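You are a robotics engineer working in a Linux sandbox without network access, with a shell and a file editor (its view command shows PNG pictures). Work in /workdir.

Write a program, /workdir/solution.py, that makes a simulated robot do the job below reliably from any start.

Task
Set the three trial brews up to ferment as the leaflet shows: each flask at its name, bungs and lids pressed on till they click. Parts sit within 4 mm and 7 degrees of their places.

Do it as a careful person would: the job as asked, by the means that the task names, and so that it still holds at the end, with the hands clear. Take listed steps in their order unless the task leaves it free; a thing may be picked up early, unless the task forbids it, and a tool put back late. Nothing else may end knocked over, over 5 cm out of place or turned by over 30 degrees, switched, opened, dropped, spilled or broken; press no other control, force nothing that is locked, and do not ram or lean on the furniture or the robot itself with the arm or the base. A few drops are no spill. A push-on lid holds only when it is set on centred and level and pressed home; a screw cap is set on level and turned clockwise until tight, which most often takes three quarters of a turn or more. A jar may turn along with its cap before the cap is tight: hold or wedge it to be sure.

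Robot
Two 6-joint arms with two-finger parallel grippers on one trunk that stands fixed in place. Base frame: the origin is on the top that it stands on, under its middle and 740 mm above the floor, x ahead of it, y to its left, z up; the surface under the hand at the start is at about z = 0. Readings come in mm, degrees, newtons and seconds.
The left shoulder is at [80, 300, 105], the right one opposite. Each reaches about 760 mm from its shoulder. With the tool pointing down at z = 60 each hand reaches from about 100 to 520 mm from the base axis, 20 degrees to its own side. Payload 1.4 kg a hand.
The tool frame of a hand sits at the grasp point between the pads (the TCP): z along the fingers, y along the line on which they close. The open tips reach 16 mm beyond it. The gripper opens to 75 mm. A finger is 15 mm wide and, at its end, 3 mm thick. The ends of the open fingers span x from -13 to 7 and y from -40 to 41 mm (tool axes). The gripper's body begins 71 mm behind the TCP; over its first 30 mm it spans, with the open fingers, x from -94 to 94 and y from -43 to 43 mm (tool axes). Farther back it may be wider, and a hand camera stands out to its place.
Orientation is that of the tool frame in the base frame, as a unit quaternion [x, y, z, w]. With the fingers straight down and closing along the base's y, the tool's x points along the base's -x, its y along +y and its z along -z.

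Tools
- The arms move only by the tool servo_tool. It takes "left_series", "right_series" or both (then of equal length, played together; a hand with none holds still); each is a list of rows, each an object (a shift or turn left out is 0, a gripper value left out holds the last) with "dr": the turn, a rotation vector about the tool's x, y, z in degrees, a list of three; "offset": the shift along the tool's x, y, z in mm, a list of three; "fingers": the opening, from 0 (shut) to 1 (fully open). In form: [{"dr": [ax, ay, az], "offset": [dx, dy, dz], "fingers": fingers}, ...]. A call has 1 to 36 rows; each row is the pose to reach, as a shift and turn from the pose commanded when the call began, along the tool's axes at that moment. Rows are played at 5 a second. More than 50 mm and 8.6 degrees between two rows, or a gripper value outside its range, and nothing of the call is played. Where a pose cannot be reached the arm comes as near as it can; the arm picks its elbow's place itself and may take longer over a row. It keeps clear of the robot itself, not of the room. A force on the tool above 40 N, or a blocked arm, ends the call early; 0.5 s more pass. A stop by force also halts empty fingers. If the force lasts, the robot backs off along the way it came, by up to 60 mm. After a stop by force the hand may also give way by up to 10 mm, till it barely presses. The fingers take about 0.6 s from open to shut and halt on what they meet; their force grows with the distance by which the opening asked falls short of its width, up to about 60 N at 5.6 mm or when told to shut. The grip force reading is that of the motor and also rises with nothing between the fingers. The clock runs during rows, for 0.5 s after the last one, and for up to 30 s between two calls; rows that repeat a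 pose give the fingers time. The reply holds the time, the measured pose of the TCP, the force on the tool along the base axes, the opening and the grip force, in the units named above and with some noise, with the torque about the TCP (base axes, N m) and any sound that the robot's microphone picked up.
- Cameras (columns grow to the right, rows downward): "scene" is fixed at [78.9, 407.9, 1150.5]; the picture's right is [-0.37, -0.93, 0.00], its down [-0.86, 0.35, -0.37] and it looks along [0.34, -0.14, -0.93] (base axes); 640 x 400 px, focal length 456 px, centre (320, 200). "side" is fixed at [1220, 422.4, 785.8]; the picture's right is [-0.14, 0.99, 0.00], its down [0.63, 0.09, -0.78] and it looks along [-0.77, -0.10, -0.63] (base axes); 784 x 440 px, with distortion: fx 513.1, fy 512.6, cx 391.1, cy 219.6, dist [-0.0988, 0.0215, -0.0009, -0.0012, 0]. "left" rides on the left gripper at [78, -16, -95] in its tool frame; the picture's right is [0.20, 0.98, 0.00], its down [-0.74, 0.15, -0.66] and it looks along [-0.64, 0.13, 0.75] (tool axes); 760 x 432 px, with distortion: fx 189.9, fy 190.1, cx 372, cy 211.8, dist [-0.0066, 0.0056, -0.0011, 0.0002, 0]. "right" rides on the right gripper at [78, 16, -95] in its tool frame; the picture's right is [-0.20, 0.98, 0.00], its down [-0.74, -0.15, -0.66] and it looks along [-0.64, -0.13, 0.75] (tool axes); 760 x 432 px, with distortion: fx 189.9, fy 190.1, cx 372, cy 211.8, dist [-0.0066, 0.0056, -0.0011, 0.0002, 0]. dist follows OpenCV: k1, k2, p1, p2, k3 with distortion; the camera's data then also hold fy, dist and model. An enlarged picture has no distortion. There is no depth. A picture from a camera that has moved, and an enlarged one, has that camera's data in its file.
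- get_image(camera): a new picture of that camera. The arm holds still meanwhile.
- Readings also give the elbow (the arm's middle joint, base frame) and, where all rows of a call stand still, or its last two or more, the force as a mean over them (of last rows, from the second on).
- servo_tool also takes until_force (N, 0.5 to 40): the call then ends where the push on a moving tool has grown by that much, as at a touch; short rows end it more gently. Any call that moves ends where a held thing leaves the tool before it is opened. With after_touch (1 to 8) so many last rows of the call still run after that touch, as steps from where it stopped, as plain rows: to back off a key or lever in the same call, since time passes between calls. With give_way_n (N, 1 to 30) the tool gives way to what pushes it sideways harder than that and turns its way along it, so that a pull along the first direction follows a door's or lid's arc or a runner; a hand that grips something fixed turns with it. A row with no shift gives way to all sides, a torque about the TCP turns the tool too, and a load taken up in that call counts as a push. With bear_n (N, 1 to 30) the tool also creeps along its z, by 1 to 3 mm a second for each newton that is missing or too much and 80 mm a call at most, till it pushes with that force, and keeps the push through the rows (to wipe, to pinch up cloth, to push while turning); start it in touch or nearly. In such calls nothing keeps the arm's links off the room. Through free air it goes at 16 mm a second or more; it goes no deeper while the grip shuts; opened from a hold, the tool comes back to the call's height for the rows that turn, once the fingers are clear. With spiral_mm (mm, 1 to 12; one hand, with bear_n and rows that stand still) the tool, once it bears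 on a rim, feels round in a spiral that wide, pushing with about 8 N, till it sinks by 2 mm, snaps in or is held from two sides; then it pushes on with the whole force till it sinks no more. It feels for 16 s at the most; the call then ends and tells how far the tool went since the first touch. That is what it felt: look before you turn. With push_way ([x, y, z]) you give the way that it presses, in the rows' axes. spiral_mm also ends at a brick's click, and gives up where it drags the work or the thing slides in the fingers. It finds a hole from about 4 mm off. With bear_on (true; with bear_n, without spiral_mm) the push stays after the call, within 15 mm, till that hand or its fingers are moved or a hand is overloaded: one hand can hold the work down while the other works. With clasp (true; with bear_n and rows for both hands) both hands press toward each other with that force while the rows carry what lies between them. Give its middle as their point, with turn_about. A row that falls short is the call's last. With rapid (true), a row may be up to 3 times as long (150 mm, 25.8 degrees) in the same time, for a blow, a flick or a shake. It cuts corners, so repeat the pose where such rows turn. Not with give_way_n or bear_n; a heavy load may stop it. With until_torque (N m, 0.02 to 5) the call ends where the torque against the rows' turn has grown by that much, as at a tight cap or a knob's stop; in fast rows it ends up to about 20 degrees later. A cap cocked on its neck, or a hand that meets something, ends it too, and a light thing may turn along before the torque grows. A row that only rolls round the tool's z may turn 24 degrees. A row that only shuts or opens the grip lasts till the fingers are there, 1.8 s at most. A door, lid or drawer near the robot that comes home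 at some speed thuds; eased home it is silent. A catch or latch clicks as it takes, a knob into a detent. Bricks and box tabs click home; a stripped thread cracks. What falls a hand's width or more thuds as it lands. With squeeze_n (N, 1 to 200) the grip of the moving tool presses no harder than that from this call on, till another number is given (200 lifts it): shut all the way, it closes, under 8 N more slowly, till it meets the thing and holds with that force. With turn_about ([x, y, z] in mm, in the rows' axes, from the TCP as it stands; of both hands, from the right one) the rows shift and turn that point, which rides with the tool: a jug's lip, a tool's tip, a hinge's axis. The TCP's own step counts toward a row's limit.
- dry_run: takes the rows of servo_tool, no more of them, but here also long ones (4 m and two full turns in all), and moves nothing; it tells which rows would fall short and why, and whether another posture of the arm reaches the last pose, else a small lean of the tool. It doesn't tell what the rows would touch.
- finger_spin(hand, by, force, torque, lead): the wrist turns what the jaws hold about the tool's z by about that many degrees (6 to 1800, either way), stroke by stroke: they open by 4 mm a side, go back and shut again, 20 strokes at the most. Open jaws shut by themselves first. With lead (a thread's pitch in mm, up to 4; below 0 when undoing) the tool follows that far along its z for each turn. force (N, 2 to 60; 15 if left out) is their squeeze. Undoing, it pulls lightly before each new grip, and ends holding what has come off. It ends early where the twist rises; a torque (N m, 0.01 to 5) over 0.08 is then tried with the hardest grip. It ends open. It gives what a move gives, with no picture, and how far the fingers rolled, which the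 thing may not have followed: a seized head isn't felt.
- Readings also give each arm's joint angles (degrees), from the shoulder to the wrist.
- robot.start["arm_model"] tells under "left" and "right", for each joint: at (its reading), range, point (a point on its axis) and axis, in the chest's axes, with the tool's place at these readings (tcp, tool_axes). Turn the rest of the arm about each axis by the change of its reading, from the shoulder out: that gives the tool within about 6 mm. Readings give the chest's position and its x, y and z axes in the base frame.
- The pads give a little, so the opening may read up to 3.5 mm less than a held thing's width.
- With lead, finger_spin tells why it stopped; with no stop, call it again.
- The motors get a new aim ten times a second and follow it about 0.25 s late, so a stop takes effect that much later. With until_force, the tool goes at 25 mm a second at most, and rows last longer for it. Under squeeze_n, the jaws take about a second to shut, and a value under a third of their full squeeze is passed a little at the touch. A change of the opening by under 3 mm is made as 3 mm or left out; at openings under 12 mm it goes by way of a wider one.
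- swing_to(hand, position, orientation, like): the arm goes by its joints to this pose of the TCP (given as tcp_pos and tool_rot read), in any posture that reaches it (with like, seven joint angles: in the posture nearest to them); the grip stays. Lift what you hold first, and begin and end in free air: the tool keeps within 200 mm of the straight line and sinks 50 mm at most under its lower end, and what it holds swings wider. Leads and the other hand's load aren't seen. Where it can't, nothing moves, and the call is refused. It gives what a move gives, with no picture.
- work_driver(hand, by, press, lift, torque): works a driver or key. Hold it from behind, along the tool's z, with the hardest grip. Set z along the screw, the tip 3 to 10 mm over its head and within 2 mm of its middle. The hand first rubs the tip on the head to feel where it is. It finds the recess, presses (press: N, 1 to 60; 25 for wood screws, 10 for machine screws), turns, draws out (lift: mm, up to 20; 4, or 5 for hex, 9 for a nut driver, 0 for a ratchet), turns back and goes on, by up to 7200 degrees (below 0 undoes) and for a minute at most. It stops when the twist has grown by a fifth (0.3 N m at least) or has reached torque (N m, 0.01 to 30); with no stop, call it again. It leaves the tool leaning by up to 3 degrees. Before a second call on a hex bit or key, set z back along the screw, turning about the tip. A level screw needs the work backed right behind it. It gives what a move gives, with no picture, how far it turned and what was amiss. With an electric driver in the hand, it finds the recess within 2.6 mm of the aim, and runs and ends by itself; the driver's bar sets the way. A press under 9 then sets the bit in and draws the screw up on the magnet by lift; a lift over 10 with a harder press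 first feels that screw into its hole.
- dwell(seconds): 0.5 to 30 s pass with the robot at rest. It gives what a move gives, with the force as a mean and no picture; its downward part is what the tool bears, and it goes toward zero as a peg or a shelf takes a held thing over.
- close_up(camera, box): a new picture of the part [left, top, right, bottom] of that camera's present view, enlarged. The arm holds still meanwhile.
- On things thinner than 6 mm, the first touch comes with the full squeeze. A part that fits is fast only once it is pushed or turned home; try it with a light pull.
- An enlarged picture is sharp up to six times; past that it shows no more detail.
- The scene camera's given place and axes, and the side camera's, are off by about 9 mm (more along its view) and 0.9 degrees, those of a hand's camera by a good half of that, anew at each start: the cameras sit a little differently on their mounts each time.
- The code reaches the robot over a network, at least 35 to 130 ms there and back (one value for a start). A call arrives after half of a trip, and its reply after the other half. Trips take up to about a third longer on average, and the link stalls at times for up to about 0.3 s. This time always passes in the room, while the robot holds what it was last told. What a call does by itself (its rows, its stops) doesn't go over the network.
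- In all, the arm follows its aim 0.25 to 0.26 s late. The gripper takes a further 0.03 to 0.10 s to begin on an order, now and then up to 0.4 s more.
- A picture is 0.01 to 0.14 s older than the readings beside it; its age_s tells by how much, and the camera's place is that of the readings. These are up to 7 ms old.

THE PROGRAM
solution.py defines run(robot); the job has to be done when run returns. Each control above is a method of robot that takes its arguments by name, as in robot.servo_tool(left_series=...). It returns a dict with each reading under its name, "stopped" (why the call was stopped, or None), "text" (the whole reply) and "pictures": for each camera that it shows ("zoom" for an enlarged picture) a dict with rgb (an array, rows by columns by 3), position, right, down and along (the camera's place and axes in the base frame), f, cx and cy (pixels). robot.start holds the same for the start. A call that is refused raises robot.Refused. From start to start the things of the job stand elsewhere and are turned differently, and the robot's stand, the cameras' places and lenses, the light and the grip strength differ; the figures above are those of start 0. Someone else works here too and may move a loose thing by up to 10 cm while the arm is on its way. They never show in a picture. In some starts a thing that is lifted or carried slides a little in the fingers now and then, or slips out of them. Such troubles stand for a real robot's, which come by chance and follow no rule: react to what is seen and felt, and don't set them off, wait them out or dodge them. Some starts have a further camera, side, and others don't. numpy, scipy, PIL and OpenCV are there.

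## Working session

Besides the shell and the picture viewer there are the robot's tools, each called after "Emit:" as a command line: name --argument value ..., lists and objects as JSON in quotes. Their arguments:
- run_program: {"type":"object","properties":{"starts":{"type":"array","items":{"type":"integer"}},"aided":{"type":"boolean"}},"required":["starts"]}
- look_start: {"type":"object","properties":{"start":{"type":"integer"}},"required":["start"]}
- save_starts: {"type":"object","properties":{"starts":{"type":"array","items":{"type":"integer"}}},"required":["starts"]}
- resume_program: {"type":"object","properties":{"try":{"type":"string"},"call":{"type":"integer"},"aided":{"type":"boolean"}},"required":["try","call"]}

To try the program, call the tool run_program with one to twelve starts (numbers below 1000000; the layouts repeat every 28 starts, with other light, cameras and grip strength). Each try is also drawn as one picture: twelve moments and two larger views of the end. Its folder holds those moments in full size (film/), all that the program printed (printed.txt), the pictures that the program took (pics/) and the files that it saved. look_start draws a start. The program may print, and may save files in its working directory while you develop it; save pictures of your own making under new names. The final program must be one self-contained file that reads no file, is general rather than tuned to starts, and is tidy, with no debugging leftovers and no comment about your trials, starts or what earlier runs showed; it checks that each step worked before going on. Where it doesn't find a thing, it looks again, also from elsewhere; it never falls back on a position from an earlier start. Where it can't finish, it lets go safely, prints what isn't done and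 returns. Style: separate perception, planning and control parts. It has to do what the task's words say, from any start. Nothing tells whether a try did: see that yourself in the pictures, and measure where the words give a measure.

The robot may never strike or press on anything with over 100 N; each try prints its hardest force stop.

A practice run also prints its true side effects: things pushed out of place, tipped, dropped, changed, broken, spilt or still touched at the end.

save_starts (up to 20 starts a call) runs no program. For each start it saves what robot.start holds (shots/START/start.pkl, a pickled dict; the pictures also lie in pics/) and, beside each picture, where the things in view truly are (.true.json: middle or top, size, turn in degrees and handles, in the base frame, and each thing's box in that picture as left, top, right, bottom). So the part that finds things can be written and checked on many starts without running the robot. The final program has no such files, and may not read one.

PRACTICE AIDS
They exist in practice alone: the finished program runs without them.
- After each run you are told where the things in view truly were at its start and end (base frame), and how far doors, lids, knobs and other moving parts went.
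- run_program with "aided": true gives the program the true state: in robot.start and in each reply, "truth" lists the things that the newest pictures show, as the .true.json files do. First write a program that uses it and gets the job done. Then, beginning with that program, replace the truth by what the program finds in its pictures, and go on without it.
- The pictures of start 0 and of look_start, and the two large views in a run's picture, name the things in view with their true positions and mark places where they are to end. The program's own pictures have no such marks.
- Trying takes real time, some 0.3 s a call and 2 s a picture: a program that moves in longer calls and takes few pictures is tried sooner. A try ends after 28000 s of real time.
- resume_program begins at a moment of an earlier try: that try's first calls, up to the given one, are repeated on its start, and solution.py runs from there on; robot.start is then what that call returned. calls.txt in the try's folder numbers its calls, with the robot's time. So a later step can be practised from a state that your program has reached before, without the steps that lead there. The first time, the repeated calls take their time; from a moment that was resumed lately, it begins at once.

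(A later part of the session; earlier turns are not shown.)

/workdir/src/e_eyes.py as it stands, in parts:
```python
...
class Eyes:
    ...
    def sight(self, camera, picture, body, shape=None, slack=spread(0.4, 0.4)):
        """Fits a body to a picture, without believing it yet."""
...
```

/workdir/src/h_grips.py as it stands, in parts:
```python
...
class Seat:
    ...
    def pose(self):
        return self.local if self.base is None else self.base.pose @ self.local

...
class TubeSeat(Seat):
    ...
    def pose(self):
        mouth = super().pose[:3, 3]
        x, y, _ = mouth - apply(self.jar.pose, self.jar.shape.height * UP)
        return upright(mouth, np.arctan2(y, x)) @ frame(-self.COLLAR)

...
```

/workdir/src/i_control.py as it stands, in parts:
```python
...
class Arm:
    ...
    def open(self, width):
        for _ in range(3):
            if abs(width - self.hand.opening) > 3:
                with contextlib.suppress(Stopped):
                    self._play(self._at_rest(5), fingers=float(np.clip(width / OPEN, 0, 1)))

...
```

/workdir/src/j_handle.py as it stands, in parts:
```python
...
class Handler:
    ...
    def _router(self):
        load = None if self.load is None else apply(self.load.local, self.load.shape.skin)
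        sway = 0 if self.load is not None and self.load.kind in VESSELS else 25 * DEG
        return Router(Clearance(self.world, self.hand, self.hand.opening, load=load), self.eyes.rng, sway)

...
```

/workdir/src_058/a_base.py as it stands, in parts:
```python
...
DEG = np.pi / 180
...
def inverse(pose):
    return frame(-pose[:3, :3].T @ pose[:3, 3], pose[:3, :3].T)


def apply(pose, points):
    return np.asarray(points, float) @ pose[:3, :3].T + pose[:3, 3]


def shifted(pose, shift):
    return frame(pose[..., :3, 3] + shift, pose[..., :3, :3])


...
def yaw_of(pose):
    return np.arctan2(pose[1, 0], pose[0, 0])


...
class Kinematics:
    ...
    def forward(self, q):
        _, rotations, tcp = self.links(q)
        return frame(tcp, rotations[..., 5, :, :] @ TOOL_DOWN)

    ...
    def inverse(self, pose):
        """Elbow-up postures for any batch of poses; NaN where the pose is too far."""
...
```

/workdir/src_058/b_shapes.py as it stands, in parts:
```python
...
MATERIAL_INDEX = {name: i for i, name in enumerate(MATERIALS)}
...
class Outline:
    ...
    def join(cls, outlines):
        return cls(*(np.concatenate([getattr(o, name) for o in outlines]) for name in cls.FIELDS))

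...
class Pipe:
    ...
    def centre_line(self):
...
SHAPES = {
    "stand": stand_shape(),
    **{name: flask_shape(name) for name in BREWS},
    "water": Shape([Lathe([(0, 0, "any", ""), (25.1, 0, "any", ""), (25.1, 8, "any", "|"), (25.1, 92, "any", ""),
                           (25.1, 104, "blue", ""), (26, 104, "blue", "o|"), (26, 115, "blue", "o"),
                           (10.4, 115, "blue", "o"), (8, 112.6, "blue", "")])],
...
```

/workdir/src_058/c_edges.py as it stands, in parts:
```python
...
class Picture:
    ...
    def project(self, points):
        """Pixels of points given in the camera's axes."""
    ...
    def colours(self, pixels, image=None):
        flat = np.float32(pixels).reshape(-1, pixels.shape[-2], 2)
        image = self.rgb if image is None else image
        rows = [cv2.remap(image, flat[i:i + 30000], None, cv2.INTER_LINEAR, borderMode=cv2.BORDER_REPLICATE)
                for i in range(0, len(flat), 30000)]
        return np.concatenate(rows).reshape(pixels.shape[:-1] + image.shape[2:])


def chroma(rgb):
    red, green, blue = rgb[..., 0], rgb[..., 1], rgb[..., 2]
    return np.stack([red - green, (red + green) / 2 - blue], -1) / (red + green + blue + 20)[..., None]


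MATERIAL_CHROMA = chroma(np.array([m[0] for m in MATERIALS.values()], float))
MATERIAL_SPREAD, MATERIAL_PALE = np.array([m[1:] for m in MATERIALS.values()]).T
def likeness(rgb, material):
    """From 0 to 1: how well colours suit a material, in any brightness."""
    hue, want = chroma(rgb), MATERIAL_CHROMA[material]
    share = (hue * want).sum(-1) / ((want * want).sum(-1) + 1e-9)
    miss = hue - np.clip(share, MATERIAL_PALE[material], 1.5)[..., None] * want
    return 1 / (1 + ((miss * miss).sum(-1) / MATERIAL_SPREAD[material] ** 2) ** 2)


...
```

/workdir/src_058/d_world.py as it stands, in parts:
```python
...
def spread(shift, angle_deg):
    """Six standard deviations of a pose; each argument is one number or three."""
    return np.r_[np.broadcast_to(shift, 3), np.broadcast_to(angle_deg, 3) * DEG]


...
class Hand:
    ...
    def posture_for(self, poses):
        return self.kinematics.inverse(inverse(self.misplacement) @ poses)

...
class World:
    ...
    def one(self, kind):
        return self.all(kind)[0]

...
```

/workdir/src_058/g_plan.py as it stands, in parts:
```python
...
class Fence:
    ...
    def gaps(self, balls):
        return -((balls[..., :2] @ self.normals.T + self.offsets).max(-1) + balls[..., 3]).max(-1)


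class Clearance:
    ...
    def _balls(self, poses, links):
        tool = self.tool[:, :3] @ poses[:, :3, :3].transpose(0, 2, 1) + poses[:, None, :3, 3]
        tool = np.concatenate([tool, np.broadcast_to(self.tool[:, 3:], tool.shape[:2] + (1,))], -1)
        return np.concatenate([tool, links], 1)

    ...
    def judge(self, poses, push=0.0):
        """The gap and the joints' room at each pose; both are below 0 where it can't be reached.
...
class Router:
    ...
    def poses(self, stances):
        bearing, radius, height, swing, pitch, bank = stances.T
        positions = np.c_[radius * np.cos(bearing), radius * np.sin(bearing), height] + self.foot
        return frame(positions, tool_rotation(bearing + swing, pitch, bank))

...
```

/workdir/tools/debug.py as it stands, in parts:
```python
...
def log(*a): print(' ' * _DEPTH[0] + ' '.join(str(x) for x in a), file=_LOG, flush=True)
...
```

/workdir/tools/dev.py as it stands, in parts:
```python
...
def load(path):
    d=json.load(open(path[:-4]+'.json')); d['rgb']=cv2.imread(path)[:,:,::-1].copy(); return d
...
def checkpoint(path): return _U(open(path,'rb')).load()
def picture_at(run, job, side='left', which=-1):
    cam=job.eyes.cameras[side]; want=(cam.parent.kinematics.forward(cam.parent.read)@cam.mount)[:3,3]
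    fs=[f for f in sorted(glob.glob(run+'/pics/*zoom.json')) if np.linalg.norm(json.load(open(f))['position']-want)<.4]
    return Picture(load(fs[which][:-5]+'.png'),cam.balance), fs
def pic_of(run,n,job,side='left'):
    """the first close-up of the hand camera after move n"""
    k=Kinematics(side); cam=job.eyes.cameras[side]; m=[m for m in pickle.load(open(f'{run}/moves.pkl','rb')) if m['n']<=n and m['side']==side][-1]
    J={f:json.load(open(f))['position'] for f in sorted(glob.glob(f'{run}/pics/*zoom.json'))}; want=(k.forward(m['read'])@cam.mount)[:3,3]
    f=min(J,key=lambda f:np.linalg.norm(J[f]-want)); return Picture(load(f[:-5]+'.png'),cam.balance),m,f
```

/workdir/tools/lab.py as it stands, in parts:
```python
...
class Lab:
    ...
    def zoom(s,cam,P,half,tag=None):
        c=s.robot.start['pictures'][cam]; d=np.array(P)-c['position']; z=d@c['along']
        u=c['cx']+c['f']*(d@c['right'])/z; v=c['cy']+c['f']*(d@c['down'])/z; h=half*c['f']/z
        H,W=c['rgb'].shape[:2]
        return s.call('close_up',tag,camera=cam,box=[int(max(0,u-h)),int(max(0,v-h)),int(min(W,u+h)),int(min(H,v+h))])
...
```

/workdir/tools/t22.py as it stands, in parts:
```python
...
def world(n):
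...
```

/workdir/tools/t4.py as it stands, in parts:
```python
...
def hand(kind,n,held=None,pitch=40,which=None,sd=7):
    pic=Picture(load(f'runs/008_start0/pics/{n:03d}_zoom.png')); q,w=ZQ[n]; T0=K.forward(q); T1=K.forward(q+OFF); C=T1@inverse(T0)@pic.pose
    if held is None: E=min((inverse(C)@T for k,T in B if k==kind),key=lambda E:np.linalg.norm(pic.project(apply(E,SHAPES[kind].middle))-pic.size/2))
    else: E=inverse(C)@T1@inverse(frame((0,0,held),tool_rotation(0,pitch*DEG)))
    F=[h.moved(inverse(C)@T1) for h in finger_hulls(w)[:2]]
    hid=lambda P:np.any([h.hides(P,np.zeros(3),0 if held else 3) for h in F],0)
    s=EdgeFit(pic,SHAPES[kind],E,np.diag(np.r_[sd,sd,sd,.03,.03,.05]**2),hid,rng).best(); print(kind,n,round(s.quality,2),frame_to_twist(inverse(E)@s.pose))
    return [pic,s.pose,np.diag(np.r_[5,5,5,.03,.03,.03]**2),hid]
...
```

View /workdir/runs/068_start4/film.png

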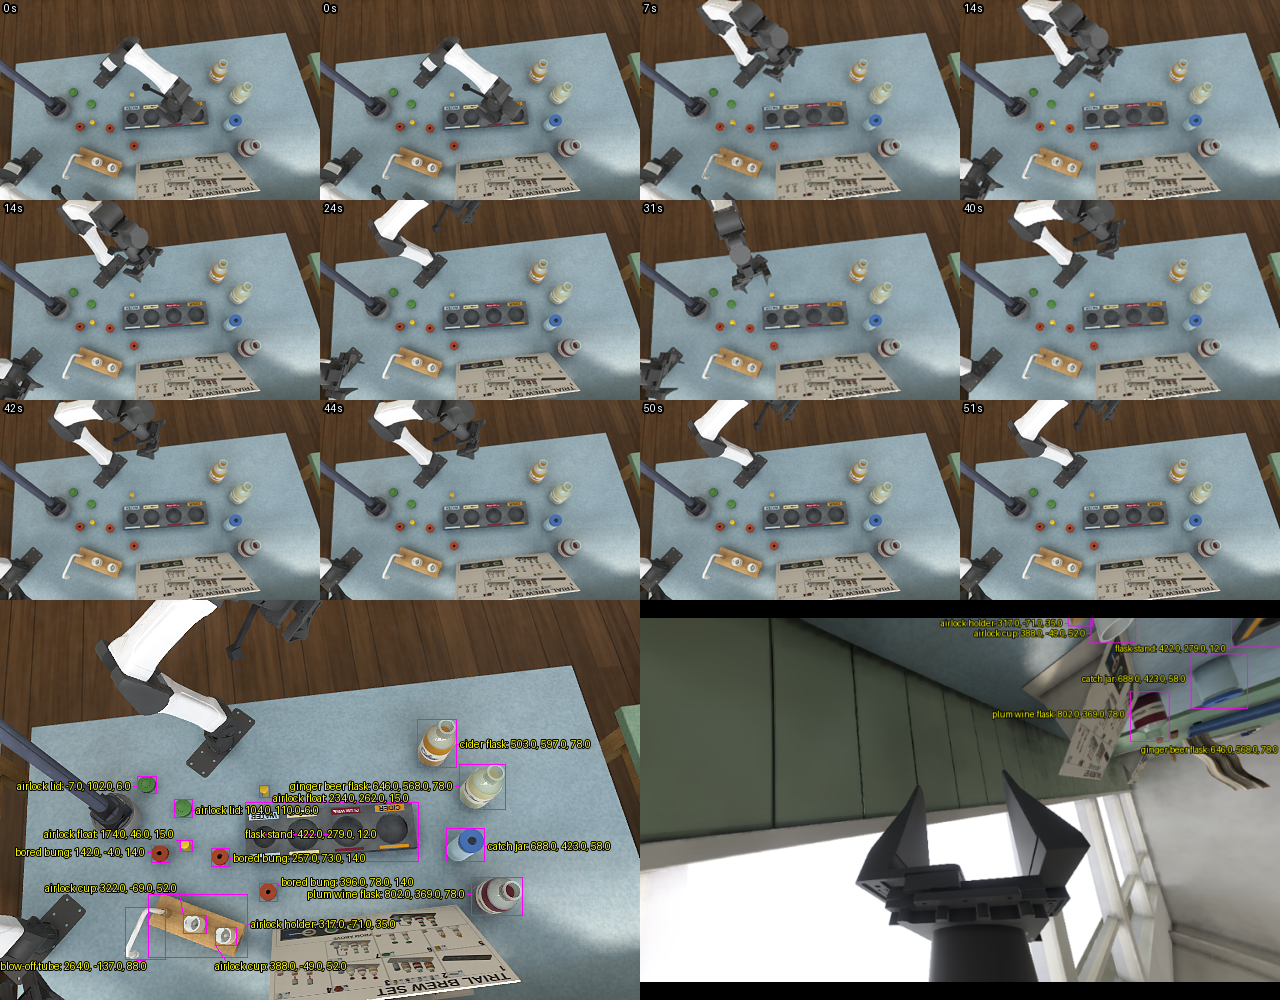

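```bash
cd /workdir && cat tools/dev.py tools/t37.py; cat > /tmp/p.py <<'E'
exec(open('/workdir/tools/dev.py').read())
job=checkpoint('/workdir/runs/068_start4/ck_57.pkl')
H=list(job.handlers.values())[1]; r=H._router(); c=r.clearance
print(H.hand.pose[:3,3], np.degrees(H.hand.posture), job.world.one('leaflet').pose[:3,3], np.degrees(yaw_of(job.world.one('leaflet').pose)))
for b in range(-20,121,10):
    out=[]
    for spot in [(220, 310), (320, 330), (400, 330), (400, 260)]:
        P=r.poses(np.array([(-b*DEG,*spot,0,42*DEG,0)])); q=H.hand.posture_for(P)
        balls = c._balls(H.hand.misplacement @ H.hand.kinematics.forward(q), H.hand.balls(q))
        out.append((round(c.judge(P)[0][0]), round(c.fence.gaps(balls)[0])))
    print(b,out)
print(c.fence.normals, c.fence.offsets)
E
python3 /tmp/p.py; python3 tools/t37.py runs/068_start20 left 576 579 591 598
```

```text
import sys,json,pickle,glob,time
exec(''.join(open(f).read() for f in sorted(glob.glob('/workdir/src/[a-y]_*.py'))))
np.set_printoptions(precision=2,suppress=True,linewidth=180)
def load(path):
    d=json.load(open(path[:-4]+'.json')); d['rgb']=cv2.imread(path)[:,:,::-1].copy(); return d
def draw(pic,items,scale=1,img=None):
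    if img is None: img=cv2.resize(np.clip(pic.rgb,0,255).astype(np.uint8),None,fx=scale,fy=scale,interpolation=cv2.INTER_CUBIC)
    for shape,pose,col in items:
        if getattr(shape,'pieces',1):
            o=shape.outline(inverse(pose)[:3,3]); P=apply(pose,o.points[o.seen])
        else: P=apply(pose,shape.corners)
        P=P[pic.contains(P)]
        for u in (pic.project(P)+.5)*scale-.5: cv2.circle(img,(int(u[0]*16),int(u[1]*16)),16 if getattr(shape,'pieces',1) else 64,col,-1,cv2.LINE_AA,4)
    return img
def grid(imgs,cols,path,w=None):
    if w: imgs=[cv2.resize(i,(w,int(i.shape[0]*w/i.shape[1])),interpolation=cv2.INTER_AREA) for i in imgs]
    H=max(i.shape[0] for i in imgs);W=max(i.shape[1] for i in imgs);rows=(len(imgs)+cols-1)//cols
    s=np.zeros((H*rows,W*cols,3),np.uint8)
    for k,i in enumerate(imgs): s[k//cols*H:k//cols*H+i.shape[0],k%cols*W:k%cols*W+i.shape[1]]=i
    cv2.imwrite(path,s[:,:,::-1])
KIND={'flask stand':'stand','cider flask':'cider','plum wine flask':'plum','ginger beer flask':'ginger','catch jar':'water','airlock cup':'cup','airlock float':'float','bored bung':'bung','airlock lid':'lid','airlock holder':'holder','blow-off tube':'tube','leaflet':'leaflet'}
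def true_bodies(s):
    sys.path.insert(0,'/workdir/tools'); from truth import things
    out=[]
    for t in things(s):
        k=KIND[t['name']]; y=t['yaw']*DEG; p=np.array([*t['centre'][:2],t['foot_top_z'][0]])
        if k=='tube': y+=np.pi; p=p-46.3*np.array([np.cos(y),np.sin(y),0])
        out.append((k,upright(p,y)))
    return out
class _U(pickle.Unpickler):
    def persistent_load(s, p): return None if p in ('robot','none') else SHAPES[p[6:]] if p[:6] == 'shape:' else globals()[p[6:]]
def checkpoint(path): return _U(open(path,'rb')).load()
def picture_at(run, job, side='left', which=-1):
    cam=job.eyes.cameras[side]; want=(cam.parent.kinematics.forward(cam.parent.read)@cam.mount)[:3,3]
    fs=[f for f in sorted(glob.glob(run+'/pics/*zoom.json')) if np.linalg.norm(json.load(open(f))['position']-want)<.4]
    return Picture(load(fs[which][:-5]+'.png'),cam.balance), fs
def pic_of(run,n,job,side='left'):
    """the first close-up of the hand camera after move n"""
    k=Kinematics(side); cam=job.eyes.cameras[side]; m=[m for m in pickle.load(open(f'{run}/moves.pkl','rb')) if m['n']<=n and m['side']==side][-1]
    J={f:json.load(open(f))['position'] for f in sorted(glob.glob(f'{run}/pics/*zoom.json'))}; want=(k.forward(m['read'])@cam.mount)[:3,3]
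    f=min(J,key=lambda f:np.linalg.norm(J[f]-want)); return Picture(load(f[:-5]+'.png'),cam.balance),m,f
exec(open('tools/dev.py').read())
import os
run=sys.argv[1]; side=sys.argv[2]
job=checkpoint(sorted(glob.glob(run+'/ck_*.pkl'))[0]); ims=[]
for n in map(int,sys.argv[3:]):
    pic,m,f=pic_of(run,n,job,side); ims.append(np.clip(pic.rgb,0,255).astype(np.uint8)[::-1,::-1])
ims=[cv2.resize(i,None,fx=min(420/i.shape[1],330/i.shape[0]),fy=min(420/i.shape[1],330/i.shape[0]),interpolation=cv2.INTER_AREA) for i in ims]
grid(ims,3,'/tmp/m.png')
[ 277.85 -298.03  310.35] [  2.03 -26.44  -4.3  -11.58  -1.46  -2.49] [664.88 100.82   0.  ] -136.04764609164312
-20 [(28, 27), (10, 9), (-5, -6), (-5, -6)]
-10 [(-11, -11), (-46, -46), (-74, -74), (-74, -74)]
0 [(-46, -46), (-97, -97), (-137, -137), (-137, -137)]
10 [(-75, -75), (-140, -140), (-192, -192), (-192, -192)]
20 [(-98, -98), (-176, -176), (-237, -237), (-237, -237)]
30 [(-115, -115), (-202, -202), (-271, -272), (-271, -272)]
40 [(-123, -125), (-218, -220), (-293, -295), (-293, -295)]
50 [(-124, -127), (-223, -226), (-302, -305), (-302, -305)]
60 [(-121, -122), (-221, -222), (-301, -302), (-301, -302)]
70 [(-124, -125), (-222, -223), (-301, -302), (-301, -302)]
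80 [(-118, -123), (-212, -216), (-287, -291), (-287, -291)]
90 [(-105, -113), (-191, -199), (-260, -268), (-260, -268)]
100 [(-88, -96), (-164, -172), (-225, -233), (-225, -233)]
110 [(-66, -72), (-130, -135), (-180, -186), (-180, -186)]
120 [(-38, -42), (-87, -91), (-126, -130), (-126, -130)]
[[ 0.69 -0.72]
 [-1.   -0.07]
 [-1.   -0.08]
 [-0.98 -0.22]
 [-0.98 -0.2 ]
 [-0.   -1.  ]
 [ 0.51 -0.86]
 [-0.99  0.16]
 [-0.44  0.9 ]
 [ 0.79  0.62]
 [-0.98  0.22]
 [-0.98  0.2 ]
 [-0.32  0.95]
 [-0.35  0.94]
 [ 0.97  0.23]
 [ 0.92  0.38]
 [ 0.06  1.  ]
 [ 0.19  0.98]
 [ 0.66  0.75]
 [ 0.32  0.95]
 [ 0.48  0.88]] [ -510.38  -273.35  -273.1   -316.82  -308.53  -650.    -419.16  -296.66  -598.82 -1143.79  -316.82  -308.53  -687.54  -669.8  -1150.11 -1166.44  -912.31  -968.88 -1137.57
 -1031.09 -1092.22]
```

View /tmp/m.png

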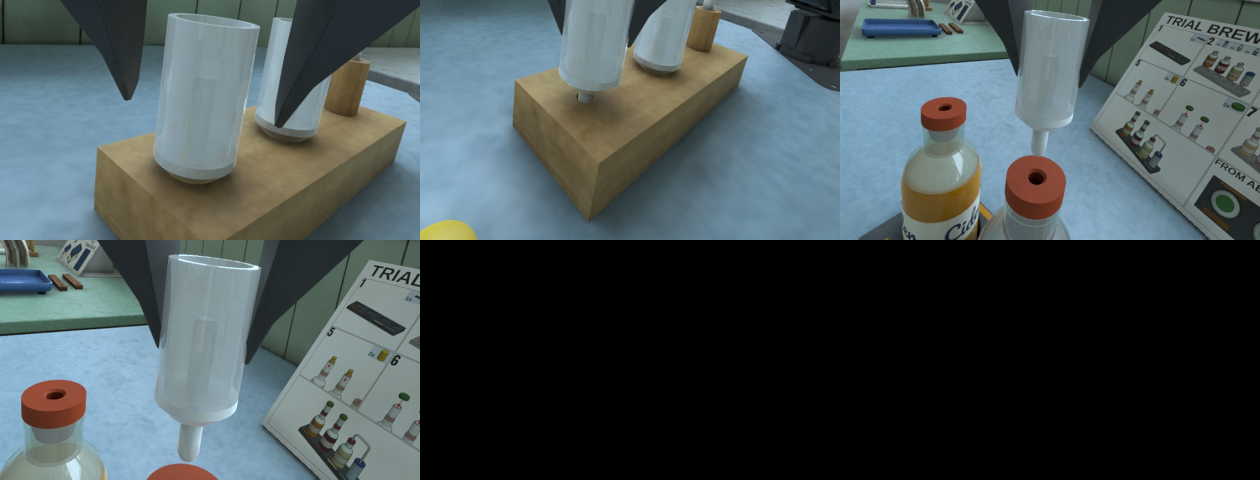

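```bash
cd /workdir && cat src/c_edges.py; sed -n 1,150p src/b_shapes.py
```

```text
# ======================================================================================
# PERCEPTION: fitting a shape's edges to a picture
# ======================================================================================

class Picture:
    """A picture with its lens. Its pose is the one that the robot reports."""

    def __init__(self, data, balance=np.ones(3)):
        self.rgb = np.asarray(data["rgb"], np.float32) * np.float32(balance)
        self.size = np.array(self.rgb.shape[1::-1])
        self.focal = np.array([data["f"], data.get("fy", data["f"])], float)
        self.centre = np.array([data["cx"], data["cy"]], float) - 0.5
        self.distortion = data.get("dist")
        axes = np.array([data["right"], data["down"], data["along"]], float).T
        self.pose = frame(data["position"], Rotation.from_matrix(axes).as_matrix())

    def project(self, points):
        """Pixels of points given in the camera's axes."""
        depth = np.maximum(points[..., 2], 1.0)
        x, y = np.clip(points[..., 0] / depth, -4, 4), np.clip(points[..., 1] / depth, -4, 4)
        if self.distortion is not None:
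            k1, k2, p1, p2, k3 = self.distortion
            r = np.minimum(x * x + y * y, 6.0)
            gain = 1 + r * (k1 + r * (k2 + r * k3))
            x, y = (x * gain + 2 * p1 * x * y + p2 * (r + 2 * x * x),
                    y * gain + 2 * p2 * x * y + p1 * (r + 2 * y * y))
        return np.stack([x, y], -1) * self.focal + self.centre

    def contains(self, points, border=3):
        pixels = self.project(points)
        return (points[..., 2] > 15) & (pixels > border).all(-1) & (pixels < self.size - 1 - border).all(-1)

    def colours(self, pixels, image=None):
        flat = np.float32(pixels).reshape(-1, pixels.shape[-2], 2)
        image = self.rgb if image is None else image
        rows = [cv2.remap(image, flat[i:i + 30000], None, cv2.INTER_LINEAR, borderMode=cv2.BORDER_REPLICATE)
                for i in range(0, len(flat), 30000)]
        return np.concatenate(rows).reshape(pixels.shape[:-1] + image.shape[2:])


def chroma(rgb):
    red, green, blue = rgb[..., 0], rgb[..., 1], rgb[..., 2]
    return np.stack([red - green, (red + green) / 2 - blue], -1) / (red + green + blue + 20)[..., None]


MATERIAL_CHROMA = chroma(np.array([m[0] for m in MATERIALS.values()], float))
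MATERIAL_SPREAD, MATERIAL_PALE = np.array([m[1:] for m in MATERIALS.values()]).T


def likeness(rgb, material):
    """From 0 to 1: how well colours suit a material, in any brightness."""
    hue, want = chroma(rgb), MATERIAL_CHROMA[material]
    share = (hue * want).sum(-1) / ((want * want).sum(-1) + 1e-9)
    miss = hue - np.clip(share, MATERIAL_PALE[material], 1.5)[..., None] * want
    return 1 / (1 + ((miss * miss).sum(-1) / MATERIAL_SPREAD[material] ** 2) ** 2)


class Profiles:
    """The edges that a picture has across each sample of an outline, and how the pose moves them."""

    def __init__(self, picture, outline, pose, spread, widest):
        """pose: the thing in the camera's axes; spread: a root of that pose's covariance."""
        points = apply(pose, outline.points)
        pixels = picture.project(points)
        slopes = np.stack([picture.project(points + 0.05 * axis) - pixels for axis in pose[:3, :3].T], -1) / 0.05
        tangents = unit(np.einsum("nij,nj->ni", slopes, outline.tangents))
        normals = tangents[:, ::-1] * (-1, 1)
        normals *= np.where(np.einsum("ni,nij,nj->n", normals, slopes, outline.inward) < 0, -1, 1)[:, None]
        shifts = np.einsum("ni,nij->nj", normals, slopes)
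        self.pixels, self.normals = pixels, normals
        self.jacobian = np.c_[shifts, np.cross(outline.points, shifts)]
        self.scale = np.median(np.linalg.norm(slopes, 2, axis=(1, 2)))       # pixels per mm
        self.sigma = np.linalg.norm(self.jacobian @ spread, axis=1)
        self.reach = int(np.clip(3.3 * np.percentile(self.sigma, 85) + 5, 6, widest))
        self.grain = float(np.clip(0.22 * self.scale, 0.7, 1.6))
        self._find_edges(picture, outline, tangents)

    def _find_edges(self, picture, outline, tangents):
        gap = int(round(2.2 * self.grain))
        steps = np.arange(-self.reach - gap, self.reach + gap + 1.0)
        lines = self.pixels[:, None] + steps[:, None] * self.normals[:, None]
        beside = np.linspace(-1, 1, 5) * np.clip(0.7 * self.scale, 1, 4)
        strips = np.mean([picture.colours(lines + b * tangents[:, None]) for b in beside], axis=0)
        slope = np.linalg.norm(gaussian_filter1d(strips, self.grain, axis=1, order=1), axis=2) * 2.5 * self.grain
        smooth = gaussian_filter1d(strips, 0.7 * self.grain, axis=1)
        inner, outer = smooth[:, 2 * gap:], smooth[:, :-2 * gap]
        count = slope.shape[1]
        left, middle, right = (slope[:, gap + k:count - gap + k] for k in (-1, 0, 1))
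        peak = (middle > left) & (middle >= right) & (middle > 3)
        self.offsets = steps[gap:-gap] + np.where(peak, (left - right) / (2 * (left - 2 * middle + right) - 1e-6), 0)
        own, other = outline.inner[:, None], outline.outer[:, None]
        suits = likeness(inner, own) * np.where(other == ANY, 1, 0.2 + 0.8 * likeness(outer, other))
        stands_out = np.where((other == ANY) & (MATERIAL_PALE[own] > 0.4) & (own != ANY),
                              1 - 0.75 * likeness(outer, own), 1)
        contrast = middle ** 2 / (middle ** 2 + np.where(own == ANY, 9.0, 12.0) ** 2)
        inside = ((lines[:, gap:-gap] > gap) & (lines[:, gap:-gap] < picture.size - 1 - gap)).all(-1)
        self.strength = peak * inside * contrast * suits * stands_out

    def scores(self, moves, width):
        """How well each row of edge shifts meets edges, judged at a width in pixels."""
        heat = np.zeros_like(self.strength)
        for k in range(-int(2.5 * width), int(2.5 * width) + 1):
            heat = np.maximum(heat, np.roll(self.strength, k, axis=1) * np.exp(-0.5 * (k / width) ** 2))
        heat[:, [0, -1]] = 0
        columns = np.clip(np.rint(moves).astype(int) + self.reach, 0, 2 * self.reach)
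        return np.log(0.15 + heat)[np.arange(len(heat)), columns].mean(1)

    def nearest(self, moves, width):
        """The best edge near each shifted sample: its offset and its weight."""
        weights = self.strength * np.exp(-0.5 * ((self.offsets - moves[:, None]) / width) ** 2)
        rows, best = np.arange(len(moves)), weights.argmax(1)
        return self.offsets[rows, best], weights[rows, best]


class Sighting:
    """A thing's pose in a camera's axes as the picture alone has it: pose, twist and information."""

    def __init__(self, pose, twist, information, quality, count):
        self.pose, self.twist, self.information = pose, twist, information
        self.quality, self.count = quality, count


class EdgeFit:
    """Looks for a shape near an expected pose, within that pose's covariance."""

    EVIDENCE = 40.0      # how many independent edge samples a thing is worth
    FEWEST = 14

    def __init__(self, picture, shape, expected, covariance, hidden, rng):
        """hidden(points) tells which points, in the camera's axes, lie behind something else."""
        self.picture, self.shape, self.expected, self.hidden, self.rng = picture, shape, expected, hidden, rng
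        values, vectors = np.linalg.eigh(covariance)
        self.spread = vectors * np.sqrt(np.maximum(values, 1e-12))

    def pose_at(self, guess):
        return self.expected @ twist_to_frame(self.spread @ guess)

    def profiles(self, guess, widest):
        pose = self.pose_at(guess)
        outline = self.shape.outline(inverse(pose)[:3, 3])
        outline = outline.pick(outline.seen & self.picture.contains(apply(pose, outline.points)))
        if len(outline.points) >= self.FEWEST:
            outline = outline.pick(~self.hidden(apply(pose, outline.points)))
        if len(outline.points) < self.FEWEST:
            return None
        return Profiles(self.picture, outline, pose, self.spread, widest)

    def search(self, profiles):
        """A few distinct guesses at which many edges meet."""
        effect = profiles.jacobian @ self.spread
        guesses = np.vstack([np.zeros(6), 1.3 * self.rng.standard_normal((3000, 6))])
        width = max(0.3 * np.median(profiles.sigma), profiles.grain)
        gram = effect.T @ effect / len(effect)
        while True:
            scores = self.EVIDENCE * profiles.scores(guesses @ effect.T, width) - 0.5 * (guesses ** 2).sum(1)
            leaders = self._distinct(guesses[np.argsort(-scores)[:300]], effect, width, 12)
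            if width <= profiles.grain:
                return self._distinct(leaders, effect, 3 * width, 4)
            scatter = np.linalg.cholesky(np.linalg.inv(3 * gram / width ** 2 + 3 * np.eye(6)))
            guesses = np.repeat(leaders, 120, axis=0)
            guesses = np.vstack([leaders, guesses + self.rng.standard_normal(guesses.shape) @ scatter.T])
            width = max(0.6 * width, profiles.grain)

    @staticmethod
    def _distinct(guesses, effect, apart, most):
        moves, kept = guesses @ effect.T, []
        free = np.ones(len(guesses), bool)
        while free.any() and len(kept) < most:
            kept.append(int(np.argmax(free)))
            free &= np.sqrt(((moves - moves[kept[-1]]) ** 2).mean(1)) > apart
        return guesses[kept]

    def refine(self, guess):
        """Pulls a guess onto the edges near it; gives its score and the sighting."""
        for widths in ((4, 3, 2), (2, 1.5, 1.2, 1.2)):
            profiles = self.profiles(guess, 16)
            if profiles is None:
                return -np.inf, None
            effect, origin = profiles.jacobian @ self.spread, guess
            noise = np.hypot(0.35, 0.12 * profiles.scale)
            for width in widths:
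                offsets, found = profiles.nearest(effect @ (guess - origin), width * profiles.grain)
                weights = found * min(1, self.EVIDENCE / max(found.sum(), 1)) / noise ** 2
                gram = (effect.T * weights) @ effect
                guess = np.linalg.solve(gram + np.eye(6), (effect.T * weights) @ offsets + gram @ origin)
        information = (profiles.jacobian.T * weights) @ profiles.jacobian
        twist = np.linalg.lstsq(information, (profiles.jacobian.T * weights) @ offsets, rcond=1e-9)[0]
        score = self.EVIDENCE * np.log(0.15 + found).mean() - 0.5 * guess @ guess
        return score, Sighting(self.pose_at(origin), twist, information, found.mean(), len(found))

    def best(self):
        profiles = self.profiles(np.zeros(6), 150)
        if profiles is None:
            return None
        return max((self.refine(guess) for guess in self.search(profiles)), key=lambda fit: fit[0])[1]


# ======================================================================================
# MODEL: the things
# ======================================================================================

# Colour under neutral light, how far its hue may stray, and the least share of its saturation.
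MATERIALS = {
    "any": ((128, 128, 128), 9.0, 1.0),
    "sheen": ((128, 128, 128), 9.0, 1.0),
    "table": ((135, 160, 178), 0.035, 0.3),
    "red": ((165, 62, 44), 0.06, 0.6),
    "yellow": ((210, 178, 42), 0.06, 0.45),
    "green": ((66, 138, 66), 0.05, 0.45),
    "blue": ((70, 108, 185), 0.05, 0.6),
    "cider": ((195, 128, 30), 0.06, 0.5),
    "plum": ((112, 32, 56), 0.07, 0.45),
    "ginger": ((192, 186, 138), 0.035, 0.5),
    "water": ((160, 192, 215), 0.04, 0.3),
    "paper": ((214, 208, 188), 0.035, 0.2),
    "white": ((192, 190, 185), 0.04, 0.0),
    "wood": ((178, 134, 76), 0.045, 0.6),
    "dark": ((78, 80, 84), 0.05, 0.0),
}
MATERIAL_INDEX = {name: i for i, name in enumerate(MATERIALS)}
ANY, SHEEN = MATERIAL_INDEX["any"], MATERIAL_INDEX["sheen"]


class Outline:
    """Samples of a thing's edges in its own axes.

    Each has a point, a tangent, a direction into the face that is seen beside it, that face's
    material, the material on the other side (ANY for the background) and whether it is seen.
    """

    FIELDS = ("points", "tangents", "inward", "inner", "outer", "seen")

    def __init__(self, points, tangents, inward, inner, outer, seen):
        count = len(points)
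        self.points = np.asarray(points, float)
        self.tangents = np.broadcast_to(tangents, (count, 3))
        self.inward = np.broadcast_to(inward, (count, 3))
        self.inner = np.broadcast_to(inner, count)
        self.outer = np.broadcast_to(outer, count)
        self.seen = np.broadcast_to(seen, count)

    @classmethod
    def join(cls, outlines):
        return cls(*(np.concatenate([getattr(o, name) for o in outlines]) for name in cls.FIELDS))

    def pick(self, mask):
        return Outline(*(getattr(self, name)[mask] for name in self.FIELDS))


class Hull:
    """A convex solid, as the planes round some points."""

    def __init__(self, corners, planes=None):
        self.corners = np.asarray(corners, float)
        if planes is None:
            planes = np.unique(ConvexHull(self.corners).equations.round(5), axis=0)
        self.planes = planes

    def skin(self, step):
        """Points along the solid's edges and across its faces, about step apart."""
        triangles = self.corners[ConvexHull(self.corners).simplices]
        ends = np.concatenate([triangles[:, [0, 1]], triangles[:, [1, 2]], triangles[:, [0, 2]]])
        share = np.linspace(0, 1, 13)[:, None, None]
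        points = np.concatenate([self.corners, (share * ends[:, 0] + (1 - share) * ends[:, 1]).reshape(-1, 3)])
        return points[np.unique(np.floor(points / step), axis=0, return_index=True)[1]]

    def moved(self, pose):
        normals = self.planes[:, :3] @ pose[:3, :3].T
        return Hull(apply(pose, self.corners), np.c_[normals, self.planes[:, 3] - normals @ pose[:3, 3]])

    def distance(self, points):
        """Distance from outside; a little short of the truth beside edges."""
        return ((self.planes[:, :3] @ points.T).T + self.planes[:, 3]).max(-1)

    def hides(self, points, eye, margin=0.0):
        """Whether the solid, grown by margin, lies between each point and the eye."""
        start = self.planes[:, :3] @ eye + self.planes[:, 3] - margin
        slope = (points - eye) @ self.planes[:, :3].T
        cut = -start / np.where(np.abs(slope) < 1e-9, 1e-9, slope)
        enter = np.where(slope < 0, cut, 0).max(1)
        leave = np.where(slope >= 0, cut, 1).min(1)
        return enter < leave


def box_hull(low, high):
    return Hull(list(itertools.product(*zip(low, high))))


def ring(radius, height, count=10, share=1.0):
    """Points on a level circle, or on the share of it that lies towards x."""
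    angles = (np.arange(count) + 0.5 - count / 2) * 2 * np.pi * share / count
    return np.c_[radius * np.cos(angles), radius * np.sin(angles), np.full(count, height)]


def round_hull(rings, centre=(0, 0)):
    angles = np.arange(16) * np.pi / 8
    return Hull([(centre[0] + r * np.cos(a), centre[1] + r * np.sin(a), z) for r, z in rings for a in angles])


class Lathe:
    """A turned shape. Each row is (radius, height, material of the face that follows, use).

    The rows run from the bottom outwards, up, and inwards. In use, "o" says that the ring at
    the row is a usable edge and "|" that the face after it has a usable silhouette.
    """

    def __init__(self, rows, centre=(0, 0), step=3.0):
        self.profile = np.array([row[:2] for row in rows], float)
        self.materials = [MATERIAL_INDEX[row[2]] for row in rows]
        self.uses = [row[3] for row in rows]
        self.centre = np.array([*centre, 0.0])
        self.counts = [int(np.clip(2 * np.pi * r / step, 16, 48)) for r in self.profile[:, 0]]
        lengths = np.linalg.norm(np.diff(self.profile, axis=0), axis=1)
        self.side_counts = np.clip(lengths / (0.6 * step), 2, 14).astype(int)

    def outline(self, eye):
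        eye = eye - self.centre
        along = unit(np.diff(self.profile, axis=0))
        parts = [self._ring(i, along, eye) for i, use in enumerate(self.uses) if "o" in use]
        parts += [self._sides(i, along[i], eye) for i, use in enumerate(self.uses) if "|" in use]
        out = Outline.join(parts)
        out.seen = out.seen & ~self._hides(out.points, eye)
        out.points = out.points + self.centre
        return out

    @staticmethod
    def _spun(vector, angles):
        return np.c_[vector[..., 0] * np.cos(angles), vector[..., 0] * np.sin(angles), vector[..., 1] + 0 * angles]

    def _ring(self, i, along, eye):
        angles = np.arange(self.counts[i]) * 2 * np.pi / self.counts[i]
        points = self._spun(self.profile[i], angles)
        sight = unit(eye - points)
        before, after = ((self._spun(np.array([along[k, 1], -along[k, 0]]), angles) * sight).sum(1)
                         for k in (i - 1, i))
        use_after = after > before
        inward = np.where(use_after[:, None], self._spun(along[i], angles), self._spun(-along[i - 1], angles))
        inner = np.where(use_after, self.materials[i], self.materials[i - 1])
        other = np.where(use_after, self.materials[i - 1], self.materials[i])
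        lesser = np.minimum(before, after)
        inner = np.where(np.maximum(before, after) < 0.5, ANY, inner)       # a face seen flat mirrors the room
        other = np.where(lesser < 0.5, SHEEN, other)
        seen = (np.maximum(before, after) > 0.15) & ((lesser < 0) | (lesser > 0.08))
        tangents = np.c_[-np.sin(angles), np.cos(angles), 0 * angles]
        return Outline(points, tangents, inward, inner, np.where(lesser > 0, other, ANY), seen)

    def _sides(self, i, along, eye):
```

```bash
cd /workdir && cat > tools/t74.py <<'E'
exec(open('/workdir/tools/dev.py').read())
import re,os
# quality stats per kind (held / not), per run
for run in sys.argv[1:]:
    L=open(run+'/log.txt').read().split('\n'); Q={}
    for l in L:
        m=re.match(r'\s*\[(\d+)\] (left|right) (.*?) (at|off) ',l)
        if not m: continue
        parts=m[3].split(', ')
        for i,p in enumerate(parts):
            k=p.split()[0]; q=[int(x) for x in p.split()[-1].split('/') if x!='-']
            if q: Q.setdefault(k+('*' if ' w ' in l and i==len(parts)-1 else ''),[]).append(max(q))
    job=checkpoint(sorted(glob.glob(run+'/ck_*.pkl'))[0])
    print(run[-7:], job.eyes.cameras['left'].balance, ' '.join(f"{k}{np.percentile(Q[k],10):.0f}-{np.median(Q[k]):.0f}" for k in ('cup','cup*','tube','tube*','lid*','float','float*','holder','water','ginger') if k in Q))
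E
python3 tools/t74.py runs/068_start{5,7,9,12,14,18,19,20,21,45,36}; cat > /tmp/p.py <<'E'
exec(open('/workdir/tools/dev.py').read())
run='runs/068_start20'; job=checkpoint(sorted(glob.glob(run+'/ck_*.pkl'))[0])
pic,m,f=pic_of(run,598,job); im=pic.rgb[::-1,::-1]; s=im.shape[1]/420
for x,y in ((175,60),(205,40),(240,80),(235,160),(190,200),(100,120),(260,150),(380,70)):
    c=im[int(y*s)-3:int(y*s)+3,int(x*s)-3:int(x*s)+3].mean((0,1)); print(x,y,c,chroma(c)*100,likeness(c,MATERIAL_INDEX['white']))
print(MATERIAL_CHROMA[MATERIAL_INDEX['white']]*100,MATERIAL_CHROMA[MATERIAL_INDEX['table']]*100)
E
python3 /tmp/p.py
```

```text
_start5 [1.   0.98 1.02] cup72-82 cup*66-78 tube72-78 tube*65-72 lid*68-74 float73-81 float*70-81 holder51-52 water84-87 ginger52-58
_start7 [0.91 0.99 1.11] cup66-80 cup*69-76 tube67-75 tube*57-60 lid*56-70 float73-75 float*77-79 holder56-58 water83-86 ginger50-62
_start9 [0.9  0.99 1.11] cup76-81 cup*72-79 tube57-66 tube*54-59 lid*55-70 float84-92 float*76-86 holder54-78 water87-92 ginger58-64
start12 [0.91 0.99 1.1 ] cup53-63 cup*44-64 tube46-56 tube*36-39 lid*60-73 float58-68 float*75-80 holder47-52 water84-86 ginger48-51
start14 [0.94 0.99 1.07] cup71-76 cup*64-70 tube57-71 tube*56-60 lid*56-70 float68-84 float*68-76 holder50-54 water79-84 ginger52-58
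start18 [0.95 0.98 1.07] cup65-72 cup*70-79 tube47-53 tube*42-48 lid*62-74 float74-88 float*82-88 holder65-78 water84-90 ginger55-58
start19 [1.03 0.97 1.  ] cup63-76 cup*69-79 tube63-72 tube*65-71 lid*58-75 float78-88 float*84-90 holder53-57 water85-86 ginger58-62
start20 [0.88 1.   1.12] cup47-60 cup*42-47 holder45-48 water76-81 ginger40-46
start21 [0.94 0.99 1.07] cup63-77 cup*70-76 tube48-59 tube*51-54 lid*65-72 float10-63 float*66-79 holder55-68 water88-92 ginger60-62
start45 [0.97 0.98 1.06] cup81-85 cup*70-75 holder72-74 water82-88 ginger53-56
start36 [0.98 0.98 1.03] cup70-74 cup*74-78 tube39-44 tube*43-46 lid*62-70 float68-89 float*68-78 holder70-79 water78-91 ginger52-60
175 60 [122.67 140.21 143.99] [-4.11 -2.94] 0.2818252243620457
205 40 [129.96 148.27 152.1 ] [-4.07 -2.88] 0.29309976652624026
240 80 [137.74 158.36 167.04] [-4.27 -3.93] 0.18430059927166692
235 160 [157.91 179.62 189.57] [-3.97 -3.8 ] 0.2191350395900225
190 200 [118.87 137.82 143.06] [-4.51 -3.5 ] 0.19351154072268548
100 120 [149.98 189.71 216.93] [-6.89 -8.17] 0.01926385195494833
260 150 [ 97.8  127.54 144.58] [-7.63 -8.18] 0.016082077244937685
380 70 [136.08 151.02 149.18] [-3.28 -1.23] 0.6304391096817455
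[0.34 1.02] [-5.07 -6.19]
```

```bash
cd /workdir && cat > tools/t75.py <<'E'
exec(open('/workdir/tools/dev.py').read())
import re
SETS=[((192,190,185),.04),((180,187,191),.04),((180,187,191),.05),((186,188,188),.06)]
W=MATERIAL_INDEX['white']
for run in sys.argv[1:]:
    for ck in sorted(glob.glob(run+'/ck_*.pkl'),key=lambda f:int(f.split('_')[-1][:-4])):
        job=checkpoint(ck)
        if len(job.placed) not in (8,14): continue
        thing=list(job.placed.values())[-1]; cam=job.eyes.cameras['left']
        if thing.kind not in('cup','tube'): continue
        try: pic,_=picture_at(run,job)
        except IndexError: continue
        pts=np.array([(0,0,z) for z in range(32,75,4)]) if thing.kind=='cup' else SHAPES['tube'].pieces[0].centre_line()[25:55]
        c=pic.colours(pic.project(apply(inverse(cam.pose)@thing.pose,pts))[None])[0]; out=[]
        for col,sp in SETS:
            MATERIAL_CHROMA[W]=chroma(np.array(col,float)); MATERIAL_SPREAD[W]=sp
            a=job.eyes.sight(cam,pic,thing); keep=thing.local; bad=[]
            for d in ((14,0,0),(0,14,0),(-14,0,0),(0,-14,0),(0,0,20)):
                thing.local=shifted(keep,np.array(d)*1.5); b=job.eyes.sight(cam,pic,thing,slack=spread(2.5,1.5)); bad.append(b.quality if b else 0)
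            thing.local=keep; out.append(f'{a.quality*100:.0f}/{np.median(bad)*100:.0f}')
        print(run[-7:],thing.kind,np.median(chroma(c),0)*100,*out)
E
python3 tools/t75.py runs/068_start{5,7,9,12,14,18,19,21,36} runs/058_start{29,30,31,39}
```

```text
_start5 cup [-0.45  0.82] 93/31 94/29 94/32 94/32
_start5 tube [ 0.08 -0.21] 49/35 50/37 53/39 53/33
_start7 cup [-1.11 -0.73] 92/21 94/26 94/25 94/25
_start7 tube [-0.1   0.26] 44/25 45/37 47/33 46/37
_start9 cup [-1.4  -0.97] 85/19 86/25 87/26 87/24
_start9 tube [-0.35 -0.83] 59/36 63/40 65/40 64/38
start12 cup [-2.5  -1.81] 82/19 91/22 91/23 90/21
start12 tube [-0.68 -1.22] 39/19 57/31 59/32 55/29
start14 cup [-1.6  -0.39] 87/27 89/23 90/31 90/27
start14 tube [-0.62 -0.76] 38/24 47/33 49/32 44/29
start18 cup [-1.11 -0.37] 85/30 89/34 89/30 89/33
start18 tube [-1.07 -2.66] 50/29 56/31 58/32 57/30
start19 cup [-1.59 -1.45] 82/19 90/22 90/25 89/22
start19 tube [-0.49 -1.3 ] 46/23 49/25 54/32 52/28
start21 cup [-1.35 -0.87] 90/23 93/27 94/23 94/23
start21 tube [-1.2  -1.95] 55/33 66/39 67/40 66/40
start36 cup [-1.32 -0.41] 85/21 86/22 87/26 86/27
start36 tube [-0.23 -0.91] 55/33 57/34 59/38 59/33
start29 cup [-1.1  -0.37] 85/26 89/28 89/28 89/28
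start30 cup [-2.38 -1.65] 77/21 87/33 89/30 87/29
start30 tube [-1.74 -2.44] 28/20 35/27 37/31 36/21
start31 cup [-1.66 -1.3 ] 89/23 94/26 95/29 94/27
start31 tube [-1.23 -1.71] 36/23 43/26 46/22 44/24
start39 cup [-1.45 -0.41] 85/38 89/39 89/38 89/37
start39 tube [-0.77 -0.55] 59/28 71/32 74/34 73/33
```

```bash
cd /workdir && cat > /tmp/p.py <<'E'
exec(open('/workdir/tools/dev.py').read())
for s in (4,5,7,9,12,14,18,19,20,21,36,45):
    run=f'runs/068_start{s}'; job=checkpoint(sorted(glob.glob(run+'/ck_*.pkl'))[0]); cam=job.eyes.cameras['left']; K=cam.parent.kinematics
    M=pickle.load(open(run+'/moves.pkl','rb')); J=np.array([json.load(open(f))['position'] for f in sorted(glob.glob(run+'/pics/*zoom.json'))]+[[0,0,0]]); D=[]
    for m in M:
        if m['side']=='left':
            T=K.forward(m['read']); d=J-(T@cam.mount)[:3,3]; k=np.linalg.norm(d,axis=1).argmin()
            if np.linalg.norm(d[k])<4: D.append(d[k]@T[:3,:3])
    print(s,cam.mount[:3,3],np.median(D,0) if D else '', np.percentile(np.linalg.norm(D,axis=1),[50,80]) if D else '')
E
python3 /tmp/p.py; cut -c1-130 runs/068_start20/log.txt | grep -A1 "come_in" | grep -v "^--" | sed -n 40,64p
```

```text
4 [ 76.97 -16.9  -94.72] [0.38 0.22 0.48] [0.65 0.65]
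5 [ 78.69 -16.51 -94.7 ] [-0.17 -0.01 -0.65] [0.87 1.26]
7 [ 77.81 -15.12 -94.59] [ 0.16  0.   -0.37] [0.62 1.28]
9 [ 77.96 -17.1  -94.82] [-0.03  0.13 -0.04] [0.51 0.96]
12 [ 78.93 -15.91 -94.82] [-0.28 -0.25 -0.63] [1.01 1.52]
14 [ 78.63 -16.03 -94.7 ] [-0.07 -0.   -0.73] [0.93 1.2 ]
18 [ 78.16 -15.4  -94.94] [-0.08  0.08 -0.08] [0.54 1.16]
19 [ 77.17 -15.39 -94.84] [ 0.2  -0.03  0.23] [0.73 1.17]
20 [ 77.42 -15.12 -94.85] [0.44 0.21 0.09] [0.82 1.62]
21 [ 78.81 -15.21 -94.57] [-0.28 -0.15 -0.72] [1.01 1.57]
36 [ 78.64 -17.15 -94.74] [-0.26  0.27 -0.48] [0.89 1.24]
45 [ 78.58 -15.11 -94.7 ] [ 0.01 -0.15 -0.62] [1.23 2.03]
  [202] left plum 37/41 at [805.4 340.8  -0.2] tilt 0.0
  [203] come_in miss [-1.4 -0.9 -4. ] z 138.8
  [204] left plum 36/35 at [805.4 341.2  -0.3] tilt 0.1
  [205] come_in miss [-0.6 -1.   2.9] z 145.7
  [206] left plum 36/37 at [805.4 340.9  -0.2] tilt 0.0
  [226] come_in miss [ 0.  -0.4 -3. ] z 139.9
  [227] left plum NO 32/37 at [805.7 337.4  -0. ] tilt 0.0
  [229] come_in miss [-1.4  0.9 -1.5] z 141.4
  [230] left plum 39/39 at [806.4 338.   -0.1] tilt 0.0
  [231] come_in miss [0.2 0.8 1. ] z 143.9
  [232] left plum 39/41 at [806.6 338.1  -0.1] tilt 0.0
  [263] come_in miss [ 0.2  0.9 -1.6] z 179.7
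  [264] left plum 43/43 off [-0.8  1.1 27.8] tilt [0.4 0.2] w 36.4
  [269] come_in miss [-0.1  0.1 -0.1] z 175.3
  [270] left plum 44/44 off [-0.2  1.1 23.4] tilt [0.1 0.2] w 36.4
  [275] come_in miss [-0.7  0.4 -0.2] z 173.8
  [276] left plum 43/45 off [-1.   1.2 22.2] tilt [0.1 0.2] w 36.4
  [281] come_in miss [-0.2 -0.2 -1.4] z 172.3
  [282] left plum 43/44 off [ 0.3  1.2 20.6] tilt [ 0.  -0.2] w 36.4
  [314] come_in miss [-1.1 -0.5 -2.7] z 140.5
  [315] left cider 46/46 at [659.4 467.    0.2] tilt 0.1
  [316] come_in miss [0.  1.5 0.1] z 143.3
  [317] left cider 47/47 at [659.2 467.    0.2] tilt 0.1
  [342] come_in miss [-0.9  0.1 -3.2] z 177.6
  [343] left cider 47/47 off [-2.6 -0.1 26.3] tilt [0.4 0.4] w 36.7
```

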